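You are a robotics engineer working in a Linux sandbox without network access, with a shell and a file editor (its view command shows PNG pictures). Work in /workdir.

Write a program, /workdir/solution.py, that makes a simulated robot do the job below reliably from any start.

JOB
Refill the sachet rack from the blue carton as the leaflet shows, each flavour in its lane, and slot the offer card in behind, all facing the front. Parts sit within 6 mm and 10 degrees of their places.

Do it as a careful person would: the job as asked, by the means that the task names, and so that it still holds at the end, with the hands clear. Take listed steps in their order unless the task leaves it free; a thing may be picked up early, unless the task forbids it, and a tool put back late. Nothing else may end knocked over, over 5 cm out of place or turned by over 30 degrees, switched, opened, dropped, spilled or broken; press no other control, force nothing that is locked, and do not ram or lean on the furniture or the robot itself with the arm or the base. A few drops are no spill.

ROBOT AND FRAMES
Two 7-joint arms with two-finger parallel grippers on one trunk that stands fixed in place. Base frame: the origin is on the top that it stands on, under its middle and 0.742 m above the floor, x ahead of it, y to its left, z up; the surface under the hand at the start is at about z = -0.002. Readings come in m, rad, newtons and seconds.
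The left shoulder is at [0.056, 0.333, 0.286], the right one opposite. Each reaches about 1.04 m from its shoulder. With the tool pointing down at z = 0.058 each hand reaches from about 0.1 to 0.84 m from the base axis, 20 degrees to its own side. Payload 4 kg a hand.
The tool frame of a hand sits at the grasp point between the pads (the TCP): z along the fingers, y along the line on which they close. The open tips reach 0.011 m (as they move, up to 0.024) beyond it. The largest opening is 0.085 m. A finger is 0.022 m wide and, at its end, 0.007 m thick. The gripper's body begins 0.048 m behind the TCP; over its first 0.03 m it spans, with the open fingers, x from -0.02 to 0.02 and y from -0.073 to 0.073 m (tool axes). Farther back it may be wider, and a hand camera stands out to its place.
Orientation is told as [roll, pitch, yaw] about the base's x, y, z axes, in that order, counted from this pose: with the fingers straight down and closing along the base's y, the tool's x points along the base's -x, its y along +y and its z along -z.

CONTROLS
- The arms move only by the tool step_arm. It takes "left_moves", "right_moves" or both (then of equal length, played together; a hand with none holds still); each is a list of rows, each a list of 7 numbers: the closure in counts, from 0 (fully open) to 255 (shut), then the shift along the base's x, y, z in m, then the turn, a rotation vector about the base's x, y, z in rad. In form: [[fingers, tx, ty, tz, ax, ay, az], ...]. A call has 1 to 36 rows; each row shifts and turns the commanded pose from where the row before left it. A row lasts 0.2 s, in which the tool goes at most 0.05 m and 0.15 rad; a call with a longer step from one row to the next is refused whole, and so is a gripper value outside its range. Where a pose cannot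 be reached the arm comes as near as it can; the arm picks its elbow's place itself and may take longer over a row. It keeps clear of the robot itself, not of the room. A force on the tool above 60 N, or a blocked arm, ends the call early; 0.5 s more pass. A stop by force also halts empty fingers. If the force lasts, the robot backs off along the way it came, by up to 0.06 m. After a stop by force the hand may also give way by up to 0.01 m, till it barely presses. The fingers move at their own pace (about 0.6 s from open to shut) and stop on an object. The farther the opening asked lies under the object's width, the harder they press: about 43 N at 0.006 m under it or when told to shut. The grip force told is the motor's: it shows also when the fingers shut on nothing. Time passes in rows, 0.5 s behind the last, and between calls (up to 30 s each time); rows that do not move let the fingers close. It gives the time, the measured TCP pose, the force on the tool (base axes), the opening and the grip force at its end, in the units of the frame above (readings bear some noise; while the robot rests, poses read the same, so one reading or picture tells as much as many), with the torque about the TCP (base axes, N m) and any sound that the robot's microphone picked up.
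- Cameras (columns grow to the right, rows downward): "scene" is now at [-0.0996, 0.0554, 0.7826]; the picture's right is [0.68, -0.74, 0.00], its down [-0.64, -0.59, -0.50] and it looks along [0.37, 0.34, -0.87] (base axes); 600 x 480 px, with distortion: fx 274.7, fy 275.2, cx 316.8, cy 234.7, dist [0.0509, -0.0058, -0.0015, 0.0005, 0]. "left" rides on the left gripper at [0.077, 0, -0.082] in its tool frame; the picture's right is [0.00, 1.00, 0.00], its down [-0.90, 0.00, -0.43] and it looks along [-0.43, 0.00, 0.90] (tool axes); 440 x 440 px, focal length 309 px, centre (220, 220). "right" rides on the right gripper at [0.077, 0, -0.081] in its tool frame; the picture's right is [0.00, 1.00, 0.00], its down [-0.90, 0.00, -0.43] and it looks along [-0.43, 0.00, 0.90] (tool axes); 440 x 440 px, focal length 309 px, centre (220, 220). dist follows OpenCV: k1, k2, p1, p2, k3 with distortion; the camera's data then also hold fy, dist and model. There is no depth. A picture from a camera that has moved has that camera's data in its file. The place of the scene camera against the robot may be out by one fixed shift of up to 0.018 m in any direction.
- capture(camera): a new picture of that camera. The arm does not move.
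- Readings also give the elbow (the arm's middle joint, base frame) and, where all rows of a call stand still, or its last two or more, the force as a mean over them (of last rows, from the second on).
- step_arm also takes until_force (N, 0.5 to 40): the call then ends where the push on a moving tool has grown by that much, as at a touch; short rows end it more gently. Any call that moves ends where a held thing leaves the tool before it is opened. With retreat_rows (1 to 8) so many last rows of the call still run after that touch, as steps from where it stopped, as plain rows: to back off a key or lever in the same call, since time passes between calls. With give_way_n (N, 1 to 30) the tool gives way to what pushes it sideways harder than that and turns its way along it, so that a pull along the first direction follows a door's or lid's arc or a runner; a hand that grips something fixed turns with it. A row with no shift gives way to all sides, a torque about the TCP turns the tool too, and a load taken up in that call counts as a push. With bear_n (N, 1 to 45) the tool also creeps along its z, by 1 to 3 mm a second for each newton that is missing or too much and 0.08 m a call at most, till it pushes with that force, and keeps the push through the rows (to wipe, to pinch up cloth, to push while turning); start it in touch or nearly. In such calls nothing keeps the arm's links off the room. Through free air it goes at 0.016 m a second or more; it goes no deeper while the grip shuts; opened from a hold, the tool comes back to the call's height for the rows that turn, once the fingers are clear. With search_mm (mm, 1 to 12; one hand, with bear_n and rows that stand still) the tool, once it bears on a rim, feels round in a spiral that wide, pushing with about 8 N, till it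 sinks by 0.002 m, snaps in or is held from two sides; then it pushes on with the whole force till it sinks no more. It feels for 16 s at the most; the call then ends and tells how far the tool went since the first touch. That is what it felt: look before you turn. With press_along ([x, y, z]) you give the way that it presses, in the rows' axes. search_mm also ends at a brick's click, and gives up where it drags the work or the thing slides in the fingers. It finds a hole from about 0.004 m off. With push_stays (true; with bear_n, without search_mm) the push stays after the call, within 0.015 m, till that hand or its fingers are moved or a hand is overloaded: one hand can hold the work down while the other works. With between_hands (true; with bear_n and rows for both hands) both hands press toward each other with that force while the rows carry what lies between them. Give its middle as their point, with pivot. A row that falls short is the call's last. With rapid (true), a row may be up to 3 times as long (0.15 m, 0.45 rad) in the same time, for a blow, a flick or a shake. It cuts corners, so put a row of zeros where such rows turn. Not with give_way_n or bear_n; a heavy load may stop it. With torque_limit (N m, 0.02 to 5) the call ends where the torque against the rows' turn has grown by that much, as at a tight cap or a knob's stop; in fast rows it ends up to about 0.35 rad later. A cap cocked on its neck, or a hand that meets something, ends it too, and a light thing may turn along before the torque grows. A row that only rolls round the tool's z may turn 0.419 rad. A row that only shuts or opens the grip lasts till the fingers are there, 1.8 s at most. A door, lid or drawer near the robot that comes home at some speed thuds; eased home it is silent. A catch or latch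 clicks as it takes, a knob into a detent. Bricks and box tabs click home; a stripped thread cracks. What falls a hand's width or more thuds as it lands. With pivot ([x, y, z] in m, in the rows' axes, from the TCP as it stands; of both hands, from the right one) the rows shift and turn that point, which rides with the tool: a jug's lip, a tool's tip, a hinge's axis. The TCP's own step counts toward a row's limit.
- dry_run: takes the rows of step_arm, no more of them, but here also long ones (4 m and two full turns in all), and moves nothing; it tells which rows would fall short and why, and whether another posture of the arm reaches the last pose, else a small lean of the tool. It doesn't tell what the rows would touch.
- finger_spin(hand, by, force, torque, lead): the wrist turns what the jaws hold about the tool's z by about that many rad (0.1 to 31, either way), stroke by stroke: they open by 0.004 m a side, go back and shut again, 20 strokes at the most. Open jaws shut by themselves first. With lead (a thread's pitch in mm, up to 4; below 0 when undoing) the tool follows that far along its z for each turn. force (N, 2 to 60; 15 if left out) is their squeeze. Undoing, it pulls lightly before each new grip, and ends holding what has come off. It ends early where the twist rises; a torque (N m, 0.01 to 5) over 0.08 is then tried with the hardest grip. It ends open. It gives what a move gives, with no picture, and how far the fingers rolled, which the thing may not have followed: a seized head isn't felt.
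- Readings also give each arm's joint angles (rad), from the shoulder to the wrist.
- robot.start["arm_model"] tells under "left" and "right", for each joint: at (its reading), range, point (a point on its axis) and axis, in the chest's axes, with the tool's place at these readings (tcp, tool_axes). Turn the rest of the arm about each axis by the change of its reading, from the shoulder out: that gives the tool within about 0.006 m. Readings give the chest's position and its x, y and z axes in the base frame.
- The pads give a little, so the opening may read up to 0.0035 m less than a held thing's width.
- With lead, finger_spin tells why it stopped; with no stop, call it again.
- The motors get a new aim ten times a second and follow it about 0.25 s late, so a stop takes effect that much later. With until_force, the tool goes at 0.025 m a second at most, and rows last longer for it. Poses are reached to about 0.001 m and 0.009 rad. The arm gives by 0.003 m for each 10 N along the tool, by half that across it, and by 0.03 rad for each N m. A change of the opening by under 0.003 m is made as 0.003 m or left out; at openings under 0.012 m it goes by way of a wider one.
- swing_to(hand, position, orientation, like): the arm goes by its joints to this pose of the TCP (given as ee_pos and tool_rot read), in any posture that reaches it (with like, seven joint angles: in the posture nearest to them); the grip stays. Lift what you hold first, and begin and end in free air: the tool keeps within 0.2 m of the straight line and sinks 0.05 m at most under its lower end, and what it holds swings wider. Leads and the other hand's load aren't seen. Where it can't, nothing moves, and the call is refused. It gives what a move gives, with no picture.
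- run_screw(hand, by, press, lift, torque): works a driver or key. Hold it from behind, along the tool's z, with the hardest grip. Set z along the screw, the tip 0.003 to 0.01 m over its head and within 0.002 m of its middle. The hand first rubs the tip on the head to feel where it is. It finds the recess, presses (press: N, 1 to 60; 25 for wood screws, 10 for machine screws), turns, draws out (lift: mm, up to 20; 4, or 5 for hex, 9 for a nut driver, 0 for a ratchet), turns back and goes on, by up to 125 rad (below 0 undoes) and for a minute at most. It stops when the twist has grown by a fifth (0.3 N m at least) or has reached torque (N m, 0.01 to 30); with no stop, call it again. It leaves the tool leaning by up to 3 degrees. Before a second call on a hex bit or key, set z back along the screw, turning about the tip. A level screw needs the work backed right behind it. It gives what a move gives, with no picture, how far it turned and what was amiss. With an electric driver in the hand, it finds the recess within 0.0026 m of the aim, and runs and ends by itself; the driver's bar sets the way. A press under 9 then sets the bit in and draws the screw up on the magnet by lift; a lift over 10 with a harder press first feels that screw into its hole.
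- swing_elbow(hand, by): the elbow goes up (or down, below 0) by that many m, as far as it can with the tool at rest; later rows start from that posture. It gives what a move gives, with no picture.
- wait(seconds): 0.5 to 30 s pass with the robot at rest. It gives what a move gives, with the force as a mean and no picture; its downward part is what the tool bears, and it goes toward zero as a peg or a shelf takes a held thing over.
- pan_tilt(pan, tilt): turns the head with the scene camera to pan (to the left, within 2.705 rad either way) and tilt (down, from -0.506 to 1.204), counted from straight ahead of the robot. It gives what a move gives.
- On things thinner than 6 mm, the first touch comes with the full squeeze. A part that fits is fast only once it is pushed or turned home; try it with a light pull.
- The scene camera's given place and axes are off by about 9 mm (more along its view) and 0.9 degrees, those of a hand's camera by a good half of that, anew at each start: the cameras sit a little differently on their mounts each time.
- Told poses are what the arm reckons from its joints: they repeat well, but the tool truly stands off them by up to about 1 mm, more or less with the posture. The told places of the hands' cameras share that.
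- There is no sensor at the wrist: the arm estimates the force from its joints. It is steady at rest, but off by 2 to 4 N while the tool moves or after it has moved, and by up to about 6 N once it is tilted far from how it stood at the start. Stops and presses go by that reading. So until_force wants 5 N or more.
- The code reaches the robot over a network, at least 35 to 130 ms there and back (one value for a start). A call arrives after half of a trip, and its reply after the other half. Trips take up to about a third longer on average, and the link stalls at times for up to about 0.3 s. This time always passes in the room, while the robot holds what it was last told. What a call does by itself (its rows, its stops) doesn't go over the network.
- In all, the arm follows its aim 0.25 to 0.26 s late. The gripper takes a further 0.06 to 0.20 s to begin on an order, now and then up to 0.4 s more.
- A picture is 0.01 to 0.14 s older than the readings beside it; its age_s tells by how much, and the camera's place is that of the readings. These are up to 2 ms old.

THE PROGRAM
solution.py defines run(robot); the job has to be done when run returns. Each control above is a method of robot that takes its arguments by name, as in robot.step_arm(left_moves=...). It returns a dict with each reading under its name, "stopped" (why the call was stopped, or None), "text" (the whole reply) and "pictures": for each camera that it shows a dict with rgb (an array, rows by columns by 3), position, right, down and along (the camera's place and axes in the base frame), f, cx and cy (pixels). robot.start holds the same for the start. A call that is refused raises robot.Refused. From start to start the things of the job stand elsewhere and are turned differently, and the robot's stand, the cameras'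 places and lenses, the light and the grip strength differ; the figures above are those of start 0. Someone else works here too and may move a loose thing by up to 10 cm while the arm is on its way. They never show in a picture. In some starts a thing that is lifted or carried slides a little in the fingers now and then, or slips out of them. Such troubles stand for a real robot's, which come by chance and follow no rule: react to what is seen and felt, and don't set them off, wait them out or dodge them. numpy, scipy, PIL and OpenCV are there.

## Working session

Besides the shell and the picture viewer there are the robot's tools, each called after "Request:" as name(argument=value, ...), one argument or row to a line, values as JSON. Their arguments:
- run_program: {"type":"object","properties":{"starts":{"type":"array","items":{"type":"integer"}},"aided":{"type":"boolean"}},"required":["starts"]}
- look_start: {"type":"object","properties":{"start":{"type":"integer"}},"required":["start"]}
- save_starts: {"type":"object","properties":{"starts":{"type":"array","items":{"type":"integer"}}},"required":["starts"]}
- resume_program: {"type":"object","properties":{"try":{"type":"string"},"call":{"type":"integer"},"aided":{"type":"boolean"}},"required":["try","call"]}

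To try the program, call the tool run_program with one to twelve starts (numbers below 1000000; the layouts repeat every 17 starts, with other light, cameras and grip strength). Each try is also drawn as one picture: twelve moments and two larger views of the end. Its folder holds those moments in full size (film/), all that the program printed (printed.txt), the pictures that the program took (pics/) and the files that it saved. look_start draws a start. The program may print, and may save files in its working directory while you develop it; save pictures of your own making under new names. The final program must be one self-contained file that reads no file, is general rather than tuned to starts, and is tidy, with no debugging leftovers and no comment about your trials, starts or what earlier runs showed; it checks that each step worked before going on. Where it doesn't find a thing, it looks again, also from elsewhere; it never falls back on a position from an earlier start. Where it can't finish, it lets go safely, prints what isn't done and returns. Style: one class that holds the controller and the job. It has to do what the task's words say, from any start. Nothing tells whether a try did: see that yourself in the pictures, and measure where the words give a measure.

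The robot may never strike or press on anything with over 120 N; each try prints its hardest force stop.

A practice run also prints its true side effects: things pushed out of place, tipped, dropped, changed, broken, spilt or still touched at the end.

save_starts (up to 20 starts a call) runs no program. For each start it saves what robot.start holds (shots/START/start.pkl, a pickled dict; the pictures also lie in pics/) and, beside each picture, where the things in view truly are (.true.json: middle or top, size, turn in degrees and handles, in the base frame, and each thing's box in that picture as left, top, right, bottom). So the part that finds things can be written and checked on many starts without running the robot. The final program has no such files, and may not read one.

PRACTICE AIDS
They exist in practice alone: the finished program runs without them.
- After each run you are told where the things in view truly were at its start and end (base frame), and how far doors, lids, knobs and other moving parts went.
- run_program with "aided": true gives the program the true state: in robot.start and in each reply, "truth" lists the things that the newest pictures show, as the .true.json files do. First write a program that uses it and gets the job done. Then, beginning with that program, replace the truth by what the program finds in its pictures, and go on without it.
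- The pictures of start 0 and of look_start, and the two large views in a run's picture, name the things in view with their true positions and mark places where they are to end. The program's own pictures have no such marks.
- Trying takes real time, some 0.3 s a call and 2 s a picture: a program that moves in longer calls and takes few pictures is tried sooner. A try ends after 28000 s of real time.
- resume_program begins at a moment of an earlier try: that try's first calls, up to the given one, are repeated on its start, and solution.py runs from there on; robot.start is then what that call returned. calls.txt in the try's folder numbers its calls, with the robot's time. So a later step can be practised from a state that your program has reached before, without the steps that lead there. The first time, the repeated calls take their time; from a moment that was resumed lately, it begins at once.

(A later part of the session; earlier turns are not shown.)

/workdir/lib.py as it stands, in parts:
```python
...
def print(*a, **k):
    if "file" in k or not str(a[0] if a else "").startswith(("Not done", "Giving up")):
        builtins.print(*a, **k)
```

Request:
run_program(
  starts=[49,50,51,52,53,54,55,56,57,58],
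)

```text
start 49: the program ran to its end; ended at 378 s after 205 calls; force stops 0; side effects: none; picture: runs/043_start49/film.png
truly, at the start (base frame, m): sachet rack middle [0.36, 0.352, 0.058], turned -128.0 degrees; corn cracker sachet middle [0.48, 0.709, 0.063], turned -135.0 degrees; lime biscuit sachet middle [0.42, 0.647, 0.063], turned -135.0 degrees; sea salt cracker sachet middle [0.509, 0.681, 0.063], turned 45.0 degrees; lime biscuit sachet middle [0.537, 0.653, 0.063], turned -135.0 degrees; corn cracker sachet middle [0.477, 0.591, 0.063], turned 45.0 degrees; sea salt cracker sachet middle [0.506, 0.563, 0.063], turned -135.0 degrees; sea salt cracker sachet middle [0.595, 0.597, 0.063], turned -135.0 degrees; corn cracker sachet middle [0.534, 0.535, 0.063], turned -135.0 degrees; lime biscuit sachet middle [0.623, 0.569, 0.063], turned 45.0 degrees; offer card middle [0.112, 0.221, 0.103], turned -139.0 degrees; plum cracker sachet middle [0.449, 0.619, 0.063], turned -135.0 degrees; plum cracker sachet middle [0.566, 0.625, 0.063], turned -135.0 degrees; blue refill carton middle [0.522, 0.608, 0.028], turned -135.0 degrees; sachet rack leaflet middle [0.634, 0.169, 0.13], turned -122.0 degrees; card holder middle [0.111, 0.222, 0.012], turned -139.0 degrees
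truly, at the end (base frame, m): sachet rack middle [0.36, 0.352, 0.058], turned -128.0 degrees; corn cracker sachet middle [0.349, 0.36, 0.109], turned -128.0 degrees; lime biscuit sachet middle [0.366, 0.454, 0.089], turned -128.0 degrees; sea salt cracker sachet middle [0.334, 0.262, 0.129], turned -128.0 degrees; lime biscuit sachet middle [0.403, 0.428, 0.109], turned -128.0 degrees; corn cracker sachet middle [0.386, 0.332, 0.129], turned -128.0 degrees; sea salt cracker sachet middle [0.26, 0.317, 0.089], turned -128.0 degrees; sea salt cracker sachet middle [0.295, 0.289, 0.109], turned -128.0 degrees; corn cracker sachet middle [0.314, 0.386, 0.089], turned -128.0 degrees; lime biscuit sachet middle [0.441, 0.402, 0.129], turned -128.0 degrees; offer card middle [0.419, 0.307, 0.167], turned -128.0 degrees; sachet rack leaflet middle [0.634, 0.169, 0.13], turned -122.0 degrees; plum cracker sachet middle [0.449, 0.619, 0.063], turned -135.0 degrees

start 50: the program ran to its end; ended at 366 s after 208 calls; force stops 0; side effects: none; picture: runs/043_start50/film.png
truly, at the start (base frame, m): sachet rack middle [0.303, 0.397, 0.055], turned -117.0 degrees; corn cracker sachet middle [0.398, 0.716, 0.06], turned -127.0 degrees; lime biscuit sachet middle [0.346, 0.648, 0.06], turned -127.0 degrees; sea salt cracker sachet middle [0.43, 0.692, 0.06], turned 53.0 degrees; lime biscuit sachet middle [0.462, 0.668, 0.06], turned -127.0 degrees; corn cracker sachet middle [0.41, 0.599, 0.06], turned 53.0 degrees; sea salt cracker sachet middle [0.442, 0.575, 0.06], turned -127.0 degrees; sea salt cracker sachet middle [0.526, 0.619, 0.06], turned -127.0 degrees; corn cracker sachet middle [0.474, 0.551, 0.06], turned -127.0 degrees; lime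 biscuit sachet middle [0.558, 0.595, 0.06], turned 53.0 degrees; offer card middle [0.128, 0.161, 0.1], turned -123.0 degrees; plum cracker sachet middle [0.378, 0.623, 0.06], turned -127.0 degrees; plum cracker sachet middle [0.494, 0.644, 0.06], turned -127.0 degrees; blue refill carton middle [0.452, 0.621, 0.025], turned -127.0 degrees
truly, at the end (base frame, m): sachet rack middle [0.303, 0.397, 0.055], turned -117.0 degrees; corn cracker sachet middle [0.291, 0.403, 0.106], turned -117.0 degrees; lime biscuit sachet middle [0.291, 0.501, 0.086], turned -117.0 degrees; sea salt cracker sachet middle [0.293, 0.306, 0.126], turned -117.0 degrees; lime biscuit sachet middle [0.331, 0.48, 0.106], turned -117.0 degrees; corn cracker sachet middle [0.332, 0.384, 0.126], turned -117.0 degrees; sea salt cracker sachet middle [0.212, 0.345, 0.086], turned -117.0 degrees; sea salt cracker sachet middle [0.252, 0.326, 0.106], turned -117.0 degrees; corn cracker sachet middle [0.251, 0.422, 0.086], turned -117.0 degrees; lime biscuit sachet middle [0.372, 0.461, 0.126], turned -117.0 degrees; offer card middle [0.372, 0.363, 0.164], turned -117.0 degrees; plum cracker sachet middle [0.378, 0.623, 0.06], turned -127.0 degrees; sachet rack leaflet middle [0.651, 0.259, 0.127], turned -141.0 degrees; plum cracker sachet middle [0.494, 0.644, 0.06], turned -127.0 degrees; blue refill carton middle [0.452, 0.621, 0.025], turned -127.0 degrees

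start 51: the program ran to its end; ended at 363 s after 207 calls; force stops 0; side effects: none; picture: runs/043_start51/film.png
truly, at the start (base frame, m): sachet rack middle [0.339, 0.402, 0.059], turned -123.0 degrees; corn cracker sachet middle [0.417, 0.717, 0.063], turned -129.0 degrees; lime biscuit sachet middle [0.363, 0.65, 0.063], turned -129.0 degrees; sea salt cracker sachet middle [0.448, 0.692, 0.063], turned 51.0 degrees; lime biscuit sachet middle [0.48, 0.667, 0.063], turned -129.0 degrees; corn cracker sachet middle [0.426, 0.6, 0.063], turned 51.0 degrees; sea salt cracker sachet middle [0.457, 0.575, 0.063], turned -129.0 degrees; sea salt cracker sachet middle [0.542, 0.617, 0.063], turned -129.0 degrees; corn cracker sachet middle [0.488, 0.55, 0.063], turned -129.0 degrees; lime biscuit sachet middle [0.573, 0.592, 0.063], turned 51.0 degrees; offer card middle [0.124, 0.149, 0.104], turned -133.0 degrees; plum cracker sachet middle [0.395, 0.625, 0.063], turned -129.0 degrees; plum cracker sachet middle [0.511, 0.642, 0.063], turned -129.0 degrees; blue refill carton middle [0.468, 0.621, 0.029], turned -129.0 degrees; sachet rack leaflet middle [0.596, 0.181, 0.13], turned -124.0 degrees; card holder middle [0.123, 0.15, 0.013], turned -133.0 degrees
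truly, at the end (base frame, m): sachet rack middle [0.339, 0.402, 0.059], turned -123.0 degrees; corn cracker sachet middle [0.327, 0.409, 0.109], turned -123.0 degrees; lime biscuit sachet middle [0.337, 0.506, 0.089], turned -122.0 degrees; sea salt cracker sachet middle [0.321, 0.311, 0.13], turned -123.0 degrees; lime biscuit sachet middle [0.375, 0.483, 0.109], turned -123.0 degrees; corn cracker sachet middle [0.368, 0.384, 0.13], turned -123.0 degrees; sea salt cracker sachet middle [0.243, 0.36, 0.089], turned -123.0 degrees; sea salt cracker sachet middle [0.281, 0.337, 0.109], turned -123.0 degrees; corn cracker sachet middle [0.29, 0.433, 0.089], turned -123.0 degrees; lime biscuit sachet middle [0.413, 0.459, 0.129], turned -123.0 degrees; offer card middle [0.401, 0.363, 0.168], turned -123.0 degrees; sachet rack leaflet middle [0.596, 0.181, 0.13], turned -124.0 degrees; plum cracker sachet middle [0.395, 0.625, 0.063], turned -129.0 degrees; plum cracker sachet middle [0.511, 0.642, 0.063], turned -129.0 degrees; blue refill carton middle [0.468, 0.621, 0.029], turned -129.0 degrees

start 52: the program ran to its end; ended at 375 s after 211 calls; force stops 0; side effects: none; picture: runs/043_start52/film.png
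truly, at the start (base frame, m): sachet rack middle [0.296, 0.449, 0.057], turned -138.0 degrees; corn cracker sachet middle [0.415, 0.739, 0.061], turned -132.0 degrees; lime biscuit sachet middle [0.357, 0.675, 0.061], turned -132.0 degrees; sea salt cracker sachet middle [0.444, 0.712, 0.061], turned 48.0 degrees; lime biscuit sachet middle [0.474, 0.685, 0.061], turned -132.0 degrees; corn cracker sachet middle [0.416, 0.621, 0.061], turned 48.0 degrees; sea salt cracker sachet middle [0.446, 0.595, 0.061], turned -132.0 degrees; sea salt cracker sachet middle [0.533, 0.632, 0.061], turned -132.0 degrees; corn cracker sachet middle [0.476, 0.568, 0.061], turned -132.0 degrees; lime biscuit sachet middle [0.563, 0.605, 0.061], turned 48.0 degrees; offer card middle [0.117, 0.194, 0.102], turned -123.0 degrees; plum cracker sachet middle [0.387, 0.648, 0.061], turned -132.0 degrees; plum cracker sachet middle [0.504, 0.659, 0.061], turned -132.0 degrees; blue refill carton middle [0.46, 0.64, 0.027], turned -132.0 degrees; sachet rack leaflet middle [0.611, 0.242, 0.128], turned -111.0 degrees; card holder middle [0.115, 0.195, 0.011], turned -123.0 degrees
truly, at the end (base frame, m): sachet rack middle [0.296, 0.449, 0.057], turned -138.0 degrees; corn cracker sachet middle [0.288, 0.458, 0.108], turned -138.0 degrees; lime biscuit sachet middle [0.323, 0.549, 0.087], turned -138.0 degrees; sea salt cracker sachet middle [0.254, 0.367, 0.127], turned -138.0 degrees; lime biscuit sachet middle [0.353, 0.515, 0.108], turned -138.0 degrees; corn cracker sachet middle [0.319, 0.424, 0.127], turned -138.0 degrees; sea salt cracker sachet middle [0.192, 0.433, 0.087], turned -138.0 degrees; sea salt cracker sachet middle [0.221, 0.399, 0.108], turned -138.0 degrees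; corn cracker sachet middle [0.258, 0.491, 0.087], turned -138.0 degrees; lime biscuit sachet middle [0.383, 0.482, 0.127], turned -138.0 degrees; offer card middle [0.345, 0.393, 0.166], turned -138.0 degrees; plum cracker sachet middle [0.387, 0.648, 0.061], turned -132.0 degrees; sachet rack leaflet middle [0.611, 0.242, 0.128], turned -111.0 degrees; plum cracker sachet middle [0.504, 0.659, 0.061], turned -132.0 degrees; blue refill carton middle [0.46, 0.64, 0.027], turned -132.0 degrees

start 53: the program ran to its end; ended at 358 s after 205 calls; force stops 0; side effects: none; picture: runs/043_start53/film.png
truly, at the start (base frame, m): sachet rack middle [0.349, 0.399, 0.057], turned -125.0 degrees; corn cracker sachet middle [0.403, 0.746, 0.061], turned -126.0 degrees; lime biscuit sachet middle [0.352, 0.677, 0.061], turned -126.0 degrees; sea salt cracker sachet middle [0.435, 0.723, 0.061], turned 54.0 degrees; lime biscuit sachet middle [0.467, 0.699, 0.061], turned -126.0 degrees; corn cracker sachet middle [0.416, 0.63, 0.061], turned 54.0 degrees; sea salt cracker sachet middle [0.449, 0.606, 0.061], turned -126.0 degrees; sea salt cracker sachet middle [0.532, 0.651, 0.061], turned -126.0 degrees; corn cracker sachet middle [0.481, 0.582, 0.061], turned -126.0 degrees; lime biscuit sachet middle [0.564, 0.628, 0.061], turned 54.0 degrees; offer card middle [0.183, 0.166, 0.102], turned -110.0 degrees; sachet rack leaflet middle [0.58, 0.178, 0.128], turned -120.0 degrees; plum cracker sachet middle [0.384, 0.653, 0.061], turned -126.0 degrees; card holder middle [0.181, 0.166, 0.011], turned -110.0 degrees; blue refill carton middle [0.458, 0.652, 0.027], turned -126.0 degrees; plum cracker sachet middle [0.5, 0.675, 0.061], turned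 -126.0 degrees
truly, at the end (base frame, m): sachet rack middle [0.349, 0.399, 0.057], turned -125.0 degrees; corn cracker sachet middle [0.339, 0.406, 0.108], turned -125.0 degrees; lime biscuit sachet middle [0.352, 0.503, 0.087], turned -125.0 degrees; sea salt cracker sachet middle [0.327, 0.309, 0.128], turned -125.0 degrees; lime biscuit sachet middle [0.389, 0.478, 0.107], turned -125.0 degrees; corn cracker sachet middle [0.377, 0.381, 0.128], turned -125.0 degrees; sea salt cracker sachet middle [0.252, 0.361, 0.087], turned -125.0 degrees; sea salt cracker sachet middle [0.289, 0.334, 0.108], turned -125.0 degrees; corn cracker sachet middle [0.302, 0.431, 0.087], turned -125.0 degrees; lime biscuit sachet middle [0.43, 0.451, 0.128], turned -125.0 degrees; offer card middle [0.412, 0.355, 0.166], turned -125.0 degrees; sachet rack leaflet middle [0.58, 0.178, 0.128], turned -120.0 degrees; plum cracker sachet middle [0.384, 0.653, 0.061], turned -126.0 degrees; plum cracker sachet middle [0.5, 0.675, 0.061], turned -126.0 degrees

start 54: the program ran to its end; ended at 358 s after 204 calls; force stops 0; side effects: none; picture: runs/043_start54/film.png
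truly, at the start (base frame, m): sachet rack middle [0.437, 0.376, 0.055], turned -138.0 degrees; corn cracker sachet middle [0.641, 0.647, 0.06], turned -148.0 degrees; lime biscuit sachet middle [0.569, 0.601, 0.06], turned -148.0 degrees; sea salt cracker sachet middle [0.663, 0.614, 0.06], turned 32.0 degrees; lime biscuit sachet middle [0.684, 0.58, 0.06], turned -148.0 degrees; corn cracker sachet middle [0.612, 0.534, 0.06], turned 32.0 degrees; sea salt cracker sachet middle [0.633, 0.5, 0.06], turned -148.0 degrees; sea salt cracker sachet middle [0.727, 0.512, 0.06], turned -148.0 degrees; corn cracker sachet middle [0.654, 0.466, 0.06], turned -148.0 degrees; lime biscuit sachet middle [0.749, 0.478, 0.06], turned 32.0 degrees; offer card middle [0.188, 0.182, 0.1], turned -168.0 degrees; plum cracker sachet middle [0.59, 0.568, 0.06], turned -148.0 degrees; sachet rack leaflet middle [0.521, 0.016, 0.127], turned -128.0 degrees; blue refill carton middle [0.659, 0.54, 0.025], turned -148.0 degrees; plum cracker sachet middle [0.706, 0.546, 0.06], turned -148.0 degrees; card holder middle [0.187, 0.184, 0.009], turned -168.0 degrees
truly, at the end (base frame, m): sachet rack middle [0.437, 0.376, 0.055], turned -138.0 degrees; corn cracker sachet middle [0.428, 0.385, 0.106], turned -138.0 degrees; lime biscuit sachet middle [0.462, 0.477, 0.086], turned -138.0 degrees; sea salt cracker sachet middle [0.396, 0.293, 0.126], turned -138.0 degrees; lime biscuit sachet middle [0.492, 0.444, 0.106], turned -138.0 degrees; corn cracker sachet middle [0.46, 0.353, 0.126], turned -138.0 degrees; sea salt cracker sachet middle [0.333, 0.36, 0.086], turned -138.0 degrees; sea salt cracker sachet middle [0.364, 0.326, 0.106], turned -138.0 degrees; corn cracker sachet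 middle [0.397, 0.418, 0.086], turned -138.0 degrees; lime biscuit sachet middle [0.524, 0.409, 0.126], turned -138.0 degrees; offer card middle [0.487, 0.321, 0.164], turned -138.0 degrees; plum cracker sachet middle [0.59, 0.568, 0.06], turned -148.0 degrees; sachet rack leaflet middle [0.521, 0.016, 0.127], turned -128.0 degrees; plum cracker sachet middle [0.706, 0.546, 0.06], turned -148.0 degrees; blue refill carton middle [0.659, 0.54, 0.025], turned -148.0 degrees

start 55: the program ran to its end; ended at 377 s after 208 calls; force stops 0; side effects: none; picture: runs/043_start55/film.png
truly, at the start (base frame, m): sachet rack middle [0.322, 0.37, 0.055], turned -131.0 degrees; corn cracker sachet middle [0.497, 0.66, 0.059], turned -140.0 degrees; lime biscuit sachet middle [0.431, 0.605, 0.059], turned -140.0 degrees; sea salt cracker sachet middle [0.522, 0.629, 0.059], turned 40.0 degrees; lime biscuit sachet middle [0.548, 0.599, 0.059], turned -140.0 degrees; corn cracker sachet middle [0.482, 0.544, 0.059], turned 40.0 degrees; sea salt cracker sachet middle [0.507, 0.513, 0.059], turned -140.0 degrees; sea salt cracker sachet middle [0.599, 0.537, 0.059], turned -140.0 degrees; corn cracker sachet middle [0.533, 0.482, 0.059], turned -140.0 degrees; lime biscuit sachet middle [0.625, 0.506, 0.059], turned 40.0 degrees; offer card middle [0.079, 0.193, 0.1], turned -149.0 degrees; plum cracker sachet middle [0.456, 0.574, 0.059], turned -140.0 degrees; sachet rack leaflet middle [0.515, 0.065, 0.126], turned -149.0 degrees; plum cracker sachet middle [0.573, 0.568, 0.059], turned -140.0 degrees; blue refill carton middle [0.528, 0.556, 0.025], turned -140.0 degrees
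truly, at the end (base frame, m): sachet rack middle [0.322, 0.37, 0.055], turned -131.0 degrees; corn cracker sachet middle [0.311, 0.378, 0.105], turned -131.0 degrees; lime biscuit sachet middle [0.335, 0.473, 0.085], turned -132.0 degrees; sea salt cracker sachet middle [0.289, 0.284, 0.125], turned -131.0 degrees; lime biscuit sachet middle [0.368, 0.443, 0.105], turned -131.0 degrees; corn cracker sachet middle [0.346, 0.348, 0.125], turned -131.0 degrees; sea salt cracker sachet middle [0.218, 0.342, 0.085], turned -131.0 degrees; sea salt cracker sachet middle [0.253, 0.313, 0.105], turned -131.0 degrees; corn cracker sachet middle [0.278, 0.408, 0.085], turned -131.0 degrees; lime biscuit sachet middle [0.405, 0.414, 0.125], turned -131.0 degrees; offer card middle [0.379, 0.32, 0.164], turned -131.0 degrees; plum cracker sachet middle [0.456, 0.574, 0.059], turned -140.0 degrees; sachet rack leaflet middle [0.515, 0.065, 0.126], turned -149.0 degrees; blue refill carton middle [0.528, 0.556, 0.025], turned -140.0 degrees; plum cracker sachet middle [0.573, 0.568, 0.059], turned -140.0 degrees

start 56: the program ran to its end; ended at 384 s after 219 calls; force stops 0; side effects: none; picture: runs/043_start56/film.png
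truly, at the start (base frame, m): sachet rack middle [0.33, 0.409, 0.055], turned -130.0 degrees; corn cracker sachet middle [0.387, 0.73, 0.059], turned -125.0 degrees; lime biscuit sachet middle [0.337, 0.66, 0.059], turned -125.0 degrees; sea salt cracker sachet middle [0.419, 0.708, 0.059], turned 55.0 degrees; lime biscuit sachet middle [0.452, 0.685, 0.059], turned -125.0 degrees; corn cracker sachet middle [0.403, 0.614, 0.059], turned 55.0 degrees; sea salt cracker sachet middle [0.436, 0.591, 0.059], turned -125.0 degrees; sea salt cracker sachet middle [0.518, 0.639, 0.059], turned -125.0 degrees; corn cracker sachet middle [0.469, 0.568, 0.059], turned -125.0 degrees; lime biscuit sachet middle [0.551, 0.616, 0.059], turned 55.0 degrees; offer card middle [0.091, 0.161, 0.1], turned -111.0 degrees; sachet rack leaflet middle [0.537, 0.111, 0.126], turned -110.0 degrees; plum cracker sachet middle [0.37, 0.637, 0.059], turned -125.0 degrees; card holder middle [0.089, 0.162, 0.009], turned -111.0 degrees; blue refill carton middle [0.444, 0.638, 0.025], turned -125.0 degrees; plum cracker sachet middle [0.485, 0.662, 0.059], turned -125.0 degrees
truly, at the end (base frame, m): sachet rack middle [0.33, 0.409, 0.055], turned -130.0 degrees; corn cracker sachet middle [0.319, 0.418, 0.105], turned -130.0 degrees; lime biscuit sachet middle [0.341, 0.513, 0.085], turned -130.0 degrees; sea salt cracker sachet middle [0.3, 0.321, 0.125], turned -130.0 degrees; lime biscuit sachet middle [0.376, 0.484, 0.105], turned -130.0 degrees; corn cracker sachet middle [0.357, 0.389, 0.125], turned -130.0 degrees; sea salt cracker sachet middle [0.23, 0.379, 0.085], turned -130.0 degrees; sea salt cracker sachet middle [0.263, 0.35, 0.105], turned -130.0 degrees; corn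 cracker sachet middle [0.284, 0.446, 0.085], turned -130.0 degrees; lime biscuit sachet middle [0.41, 0.455, 0.125], turned -130.0 degrees; offer card middle [0.387, 0.361, 0.164], turned -130.0 degrees; plum cracker sachet middle [0.37, 0.637, 0.059], turned -125.0 degrees; sachet rack leaflet middle [0.537, 0.111, 0.126], turned -110.0 degrees; plum cracker sachet middle [0.485, 0.662, 0.059], turned -125.0 degrees; blue refill carton middle [0.444, 0.638, 0.025], turned -125.0 degrees

start 57: the program ran to its end; ended at 365 s after 205 calls; force stops 0; side effects: none; picture: runs/043_start57/film.png
truly, at the start (base frame, m): sachet rack middle [0.326, 0.354, 0.053], turned -136.0 degrees; corn cracker sachet middle [0.446, 0.677, 0.058], turned -137.0 degrees; lime biscuit sachet middle [0.382, 0.619, 0.058], turned -137.0 degrees; sea salt cracker sachet middle [0.473, 0.648, 0.058], turned 43.0 degrees; lime biscuit sachet middle [0.5, 0.618, 0.058], turned -137.0 degrees; corn cracker sachet middle [0.437, 0.56, 0.058], turned 43.0 degrees; sea salt cracker sachet middle [0.464, 0.531, 0.058], turned -137.0 degrees; sea salt cracker sachet middle [0.554, 0.56, 0.058], turned -137.0 degrees; corn cracker sachet middle [0.491, 0.501, 0.058], turned -137.0 degrees; lime biscuit sachet middle [0.581, 0.53, 0.058], turned 43.0 degrees; offer card middle [0.116, 0.168, 0.098], turned -123.0 degrees; sachet rack leaflet middle [0.557, 0.136, 0.125], turned -125.0 degrees; plum cracker sachet middle [0.41, 0.589, 0.058], turned -137.0 degrees; plum cracker sachet middle [0.527, 0.589, 0.058], turned -137.0 degrees; blue refill carton middle [0.482, 0.575, 0.023], turned -137.0 degrees; card holder middle [0.114, 0.169, 0.007], turned -123.0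 degrees
truly, at the end (base frame, m): sachet rack middle [0.326, 0.354, 0.053], turned -136.0 degrees; corn cracker sachet middle [0.316, 0.363, 0.104], turned -136.0 degrees; lime biscuit sachet middle [0.346, 0.455, 0.084], turned -136.0 degrees; sea salt cracker sachet middle [0.289, 0.271, 0.124], turned -136.0 degrees; lime biscuit sachet middle [0.378, 0.424, 0.104], turned -136.0 degrees; corn cracker sachet middle [0.35, 0.332, 0.124], turned -136.0 degrees; sea salt cracker sachet middle [0.223, 0.335, 0.084], turned -136.0 degrees; sea salt cracker sachet middle [0.255, 0.302, 0.104], turned -136.0 degrees; corn cracker sachet middle [0.285, 0.394, 0.084], turned -136.0 degrees; lime biscuit sachet middle [0.413, 0.392, 0.124], turned -136.0 degrees; offer card middle [0.377, 0.303, 0.162], turned -136.0 degrees; sachet rack leaflet middle [0.557, 0.136, 0.125], turned -125.0 degrees; plum cracker sachet middle [0.41, 0.589, 0.058], turned -137.0 degrees; plum cracker sachet middle [0.527, 0.589, 0.058], turned -137.0 degrees; blue refill carton middle [0.482, 0.574, 0.023], turned -137.0 degrees

start 58: the program ran to its end; ended at 365 s after 209 calls; force stops 0; side effects: none; picture: runs/043_start58/film.png
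truly, at the start (base frame, m): sachet rack middle [0.304, 0.375, 0.057], turned -117.0 degrees; corn cracker sachet middle [0.362, 0.742, 0.061], turned -122.0 degrees; lime biscuit sachet middle [0.316, 0.67, 0.061], turned -122.0 degrees; sea salt cracker sachet middle [0.395, 0.721, 0.061], turned 58.0 degrees; lime biscuit sachet middle [0.429, 0.7, 0.061], turned -122.0 degrees; corn cracker sachet middle [0.383, 0.627, 0.061], turned 58.0 degrees; sea salt cracker sachet middle [0.417, 0.606, 0.061], turned -122.0 degrees; sea salt cracker sachet middle [0.497, 0.657, 0.061], turned -122.0 degrees; corn cracker sachet middle [0.451, 0.584, 0.061], turned -122.0 degrees; lime biscuit sachet middle [0.531, 0.635, 0.061], turned 58.0 degrees; offer card middle [0.13, 0.157, 0.102], turned -136.0 degrees; plum cracker sachet middle [0.349, 0.648, 0.061], turned -122.0 degrees; plum cracker sachet middle [0.463, 0.678, 0.061], turned -122.0 degrees; blue refill carton middle [0.423, 0.653, 0.027], turned -122.0 degrees; sachet rack leaflet middle [0.525, 0.179, 0.128], turned -124.0 degrees
truly, at the end (base frame, m): sachet rack middle [0.304, 0.375, 0.057], turned -117.0 degrees; corn cracker sachet middle [0.292, 0.38, 0.107], turned -117.0 degrees; lime biscuit sachet middle [0.292, 0.478, 0.087], turned -117.0 degrees; sea salt cracker sachet middle [0.295, 0.282, 0.127], turned -117.0 degrees; lime biscuit sachet middle [0.333, 0.457, 0.107], turned -117.0 degrees; corn cracker sachet middle [0.334, 0.36, 0.127], turned -117.0 degrees; sea salt cracker sachet middle [0.214, 0.321, 0.087], turned -117.0 degrees; sea salt cracker sachet middle [0.254, 0.301, 0.107], turned -117.0 degrees; corn cracker sachet middle [0.251, 0.4, 0.087], turned -116.0 degrees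; lime biscuit sachet middle [0.373, 0.438, 0.127], turned -117.0 degrees; offer card middle [0.37, 0.342, 0.166], turned -117.0 degrees; sachet rack leaflet middle [0.525, 0.179, 0.128], turned -124.0 degrees; plum cracker sachet middle [0.349, 0.648, 0.061], turned -122.0 degrees
```

```bash
cd /workdir && ls runs/043_start49 && for d in runs/043_start*; do echo "== $d: $(cat $d/printed.txt | head -5)"; done; sed -n 1,140p solution.py
```

```text
calls.txt
film
film.png
pics
printed.txt
solution.py
== runs/043_start49: 
== runs/043_start50: 
== runs/043_start51: 
== runs/043_start52: 
== runs/043_start53: 
== runs/043_start54: 
== runs/043_start55: 
== runs/043_start56: 
== runs/043_start57: 
== runs/043_start58: 
"""Refill the sachet rack from the blue carton and slot the offer card in behind.

The leaflet asks for the back row, the middle row, the front row and then the card.
Poses are 4 x 4 matrices in the base frame and lengths are in metres. Seen from its
front, a thing's own x runs to the right, its y to the back and its z up. The rack, the
carton and the card holder have their origin on the counter; sachets and the card in
their middle.
"""
from collections import namedtuple
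from contextlib import suppress
from itertools import permutations, product
from types import SimpleNamespace

import cv2
import numpy as np
from numpy.linalg import inv, norm
from scipy.linalg import eigvalsh
from scipy.optimize import least_squares
from scipy.spatial import Delaunay
from scipy.spatial.transform import Rotation


# ---------------------------------------------------------------- geometry

def shift(x=0.0, y=0.0, z=0.0):
    pose = np.eye(4)
    pose[:3, 3] = x, y, z
    return pose


def turn(x=0.0, y=0.0, z=0.0):
    pose = np.eye(4)
    pose[:3, :3] = cv2.Rodrigues(np.array([x, y, z], float))[0]
    return pose


def nudge(six):
    return shift(*six[:3]) @ turn(*six[3:])


def nudges(sixes):
    return np.array([nudge(six) for six in sixes])


def apply(pose, points):
    return np.asarray(points) @ pose[:3, :3].T + pose[:3, 3]


def turn_between(start, end):
    return Rotation.from_matrix(end[:3, :3] @ start[:3, :3].T).as_rotvec()


def at_height(pose, z):
    return shift(z=z - pose[2, 3]) @ pose


def unit(vectors):
    return vectors / (norm(vectors, axis=-1, keepdims=True) + 1e-12)


def wrap(angle):
    return (angle + np.pi) % (2 * np.pi) - np.pi


def grid(*axes):
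    return np.stack(np.meshgrid(*axes, indexing="ij"), -1).reshape(-1, len(axes))


def span(half, count):
    return np.linspace(-half, half, count)


def box(x, y, z):
    """A box as its low and high corner; a single number stands for minus to plus it."""
    return np.array([(-v, v) if np.isscalar(v) else sorted(v) for v in (x, y, z)]).T


def grown(corners, margin):
    return corners + np.array([[-1], [1]]) * margin


def crossing(eye, points, pose, corners):
    """Where the rays from eye (0) to points (1) enter a box; infinite where they miss."""
    to_box = inv(pose)
    start = apply(to_box, eye)
    hits = (corners[:, None] - start) / (apply(to_box, points) - start + 1e-12)
    enter, leave = hits.min(0).max(1), hits.max(0).min(1)
    return np.where((enter < leave) & (leave > 0), enter, np.inf)


def gaps(poses, corners, obstacle_pose, obstacle):
    """For a box at each of many poses, how far it is at least from another; below 0 where they may overlap."""
    def apart(relative, first, second):
        middle = relative[:, :3, :3] @ first.mean(0) + relative[:, :3, 3] - second.mean(0)
        return (abs(middle) - (abs(relative[:, :3, :3]) @ np.ptp(first, axis=0) + np.ptp(second, axis=0)) / 2).max(1)

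    relative = inv(obstacle_pose) @ poses
    return np.maximum(apart(relative, corners, obstacle), apart(inv(relative), obstacle, corners))


def edge_points(start, end, normal_a, normal_b):
    """Samples of the edge between two faces: rows of point, tangent and both normals."""
    start, end = np.array(start, float), np.array(end, float)
    count = max(2, int(norm(end - start) / 0.006))
    along = (np.arange(count)[:, None] + 0.8) / (count + 0.6)
    rest = np.r_[unit(end - start), normal_a, normal_b]
    return np.c_[start + along * (end - start), np.tile(rest, (count, 1))]


def box_edges(corners, foot=True):
    (x0, y0, z0), (x1, y1, z1) = corners
    ring = [(x0, y0), (x1, y0), (x1, y1), (x0, y1), (x0, y0)]
    sides = [(0, -1, 0), (1, 0, 0), (0, 1, 0), (-1, 0, 0)]
    edges = []
    for i, side in enumerate(sides):
        edges.append(edge_points((*ring[i], z1), (*ring[i + 1], z1), side, (0, 0, 1)))
        edges.append(edge_points((*ring[i], z0), (*ring[i], z1), side, sides[i - 1]))
        if foot:
            edges.append(edge_points((*ring[i], z0), (*ring[i + 1], z0), side, (0, 0, -1)))
    return np.vstack(edges)


def stair_edges(half_width, profile):
    """The outer edges of a (y, z) profile, listed from the front foot over the top."""
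    edges = []
    for a, b in zip(profile, profile[1:] + profile[:1]):
        normal = unit(np.array([0, a[1] - b[1], b[0] - a[0]]))
        for x in (-half_width, half_width):
            edges.append(edge_points((x, *a), (x, *b), (np.sign(x), 0, 0), normal))
    for y, z in profile[:2] + profile[-2:]:
        edges.append(edge_points((-half_width, y, z), (half_width, y, z),
                                 (0, np.sign(y), 0), (0, 0, 1 if z else -1)))
    return np.vstack(edges)


# ---------------------------------------------------------------- the things

FAR = 9.0
HALF_TURN = turn(z=np.pi)
FACINGS = (np.eye(4), HALF_TURN)
```

View /workdir/runs/043_start56/film.png

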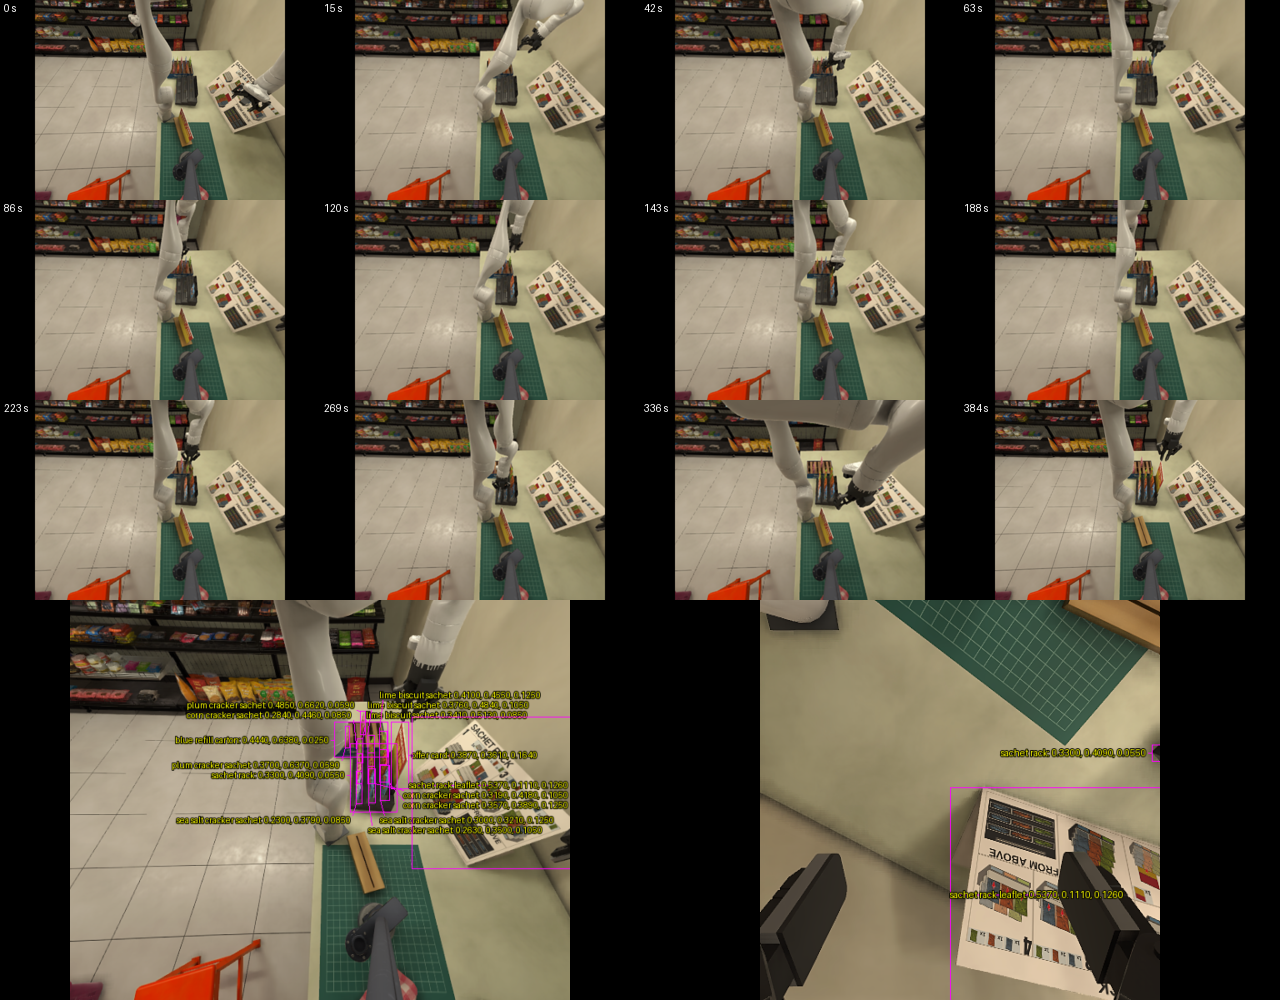

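```bash
cd /workdir && cat > meas.py <<'EOF'
import sys,numpy as np
# per line: start; rack x y z yaw; then c l s l c s s c l card (x y z in mm)
kinds='clslcsscl'+'k'; lane={'l':-87,'c':0,'s':87,'k':0}
for line in sys.stdin:
    v=[float(t) for t in line.split()]
    if not v: continue
    r=np.array(v[1:4]); a=np.radians(v[4]); P=np.array(v[5:]).reshape(-1,3)-r
    R=np.array([[np.cos(a),np.sin(a),0],[-np.sin(a),np.cos(a),0],[0,0,1]]); Q=P@R.T
    err=[];used=set()
    for k,q in zip(kinds,Q):
        T=np.array([[0,74,109]] if k=='k' else [[lane[k],y,z] for y,z in((34,70),(-12,50),(-58,30))])
        d=np.linalg.norm(T-q,axis=1); used.add((k,d.argmin())); err.append(d.min())
    print(int(v[0]),'slots',len(used),'worst %.1f'%max(err),np.round(err,1))
EOF
python meas.py <<'EOF'
49 360 352 58 -128 349 360 109 366 454 89 334 262 129 403 428 109 386 332 129 260 317 89 295 289 109 314 386 89 441 402 129 419 307 167
50 303 397 55 -117 291 403 106 291 501 86 293 306 126 331 480 106 332 384 126 212 345 86 252 326 106 251 422 86 372 461 126 372 363 164
51 339 402 59 -123 327 409 109 337 506 89 321 311 130 375 483 109 368 384 130 243 360 89 281 337 109 290 433 89 413 459 129 401 363 168
52 296 449 57 -138 288 458 108 323 549 87 254 367 127 353 515 108 319 424 127 192 433 87 221 399 108 258 491 87 383 482 127 345 393 166
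53 349 399 57 -125 339 406 108 352 503 87 327 309 128 389 478 107 377 381 128 252 361 87 289 334 108 302 431 87 430 451 128 412 355 166
54 437 376 55 -138 428 385 106 462 477 86 396 293 126 492 444 106 460 353 126 333 360 86 364 326 106 397 418 86 524 409 126 487 321 164
55 322 370 55 -131 311 378 105 335 473 85 289 284 125 368 443 105 346 348 125 218 342 85 253 313 105 278 408 85 405 414 125 379 320 164
56 330 409 55 -130 319 418 105 341 513 85 300 321 125 376 484 105 357 389 125 230 379 85 263 350 105 284 446 85 410 455 125 387 361 164
57 326 354 53 -136 316 363 104 346 455 84 289 271 124 378 424 104 350 332 124 223 335 84 255 302 104 285 394 84 413 392 124 377 303 162
58 304 375 57 -117 292 380 107 292 478 87 295 282 127 333 457 107 334 360 127 214 321 87 254 301 107 251 400 87 373 438 127 370 342 166
EOF
for s in 49 52 55 56; do echo "== $s"; head -3 runs/043_start$s/calls.txt | cut -c1-200; done; ls runs/043_start56/pics | tail -5
```

```text
49 slots 10 worst 3.1 [1.9 3.1 1.4 1.5 1.6 2.5 2.9 2.  2.7 0.9]
50 slots 10 worst 3.1 [1.7 1.  2.3 1.3 2.9 1.3 1.7 1.7 2.3 3.1]
51 slots 10 worst 3.2 [2.  0.9 1.4 2.  1.2 0.6 1.5 0.7 3.2 1.3]
52 slots 10 worst 2.6 [1.  1.8 1.5 1.6 0.4 1.  2.6 1.4 0.4 1.1]
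53 slots 10 worst 3.4 [1.  0.8 1.3 0.9 1.8 0.4 1.2 1.4 3.4 2.8]
54 slots 10 worst 2.5 [1.4 1.3 1.4 2.1 2.5 1.4 1.3 1.9 1.1 0.5]
55 slots 10 worst 3.2 [1.9 0.8 2.5 2.1 1.7 3.2 3.  0.2 0.7 1.9]
56 slots 10 worst 2.3 [2.2 0.5 0.5 1.  2.1 0.7 1.9 1.6 2.3 0.5]
57 slots 10 worst 2.9 [2.  2.8 2.9 2.6 2.7 1.  1.  2.1 2.4 2.3]
58 slots 10 worst 3.0 [1.4 0.9 0.2 1.  0.5 3.  1.9 1.9 1.2 0.6]
== 49
1 2.8 s step_arm
2 2.9 s capture
3 8.3 s step_arm
== 52
1 2.6 s step_arm
2 2.6 s capture
3 6.6 s step_arm
== 55
1 2.4 s step_arm
2 2.5 s capture
3 7.9 s step_arm
== 56
1 2.8 s step_arm
2 2.9 s capture
3 8.2 s step_arm
250_left.png
252_left.json
252_left.png
254_left.json
254_left.png
```

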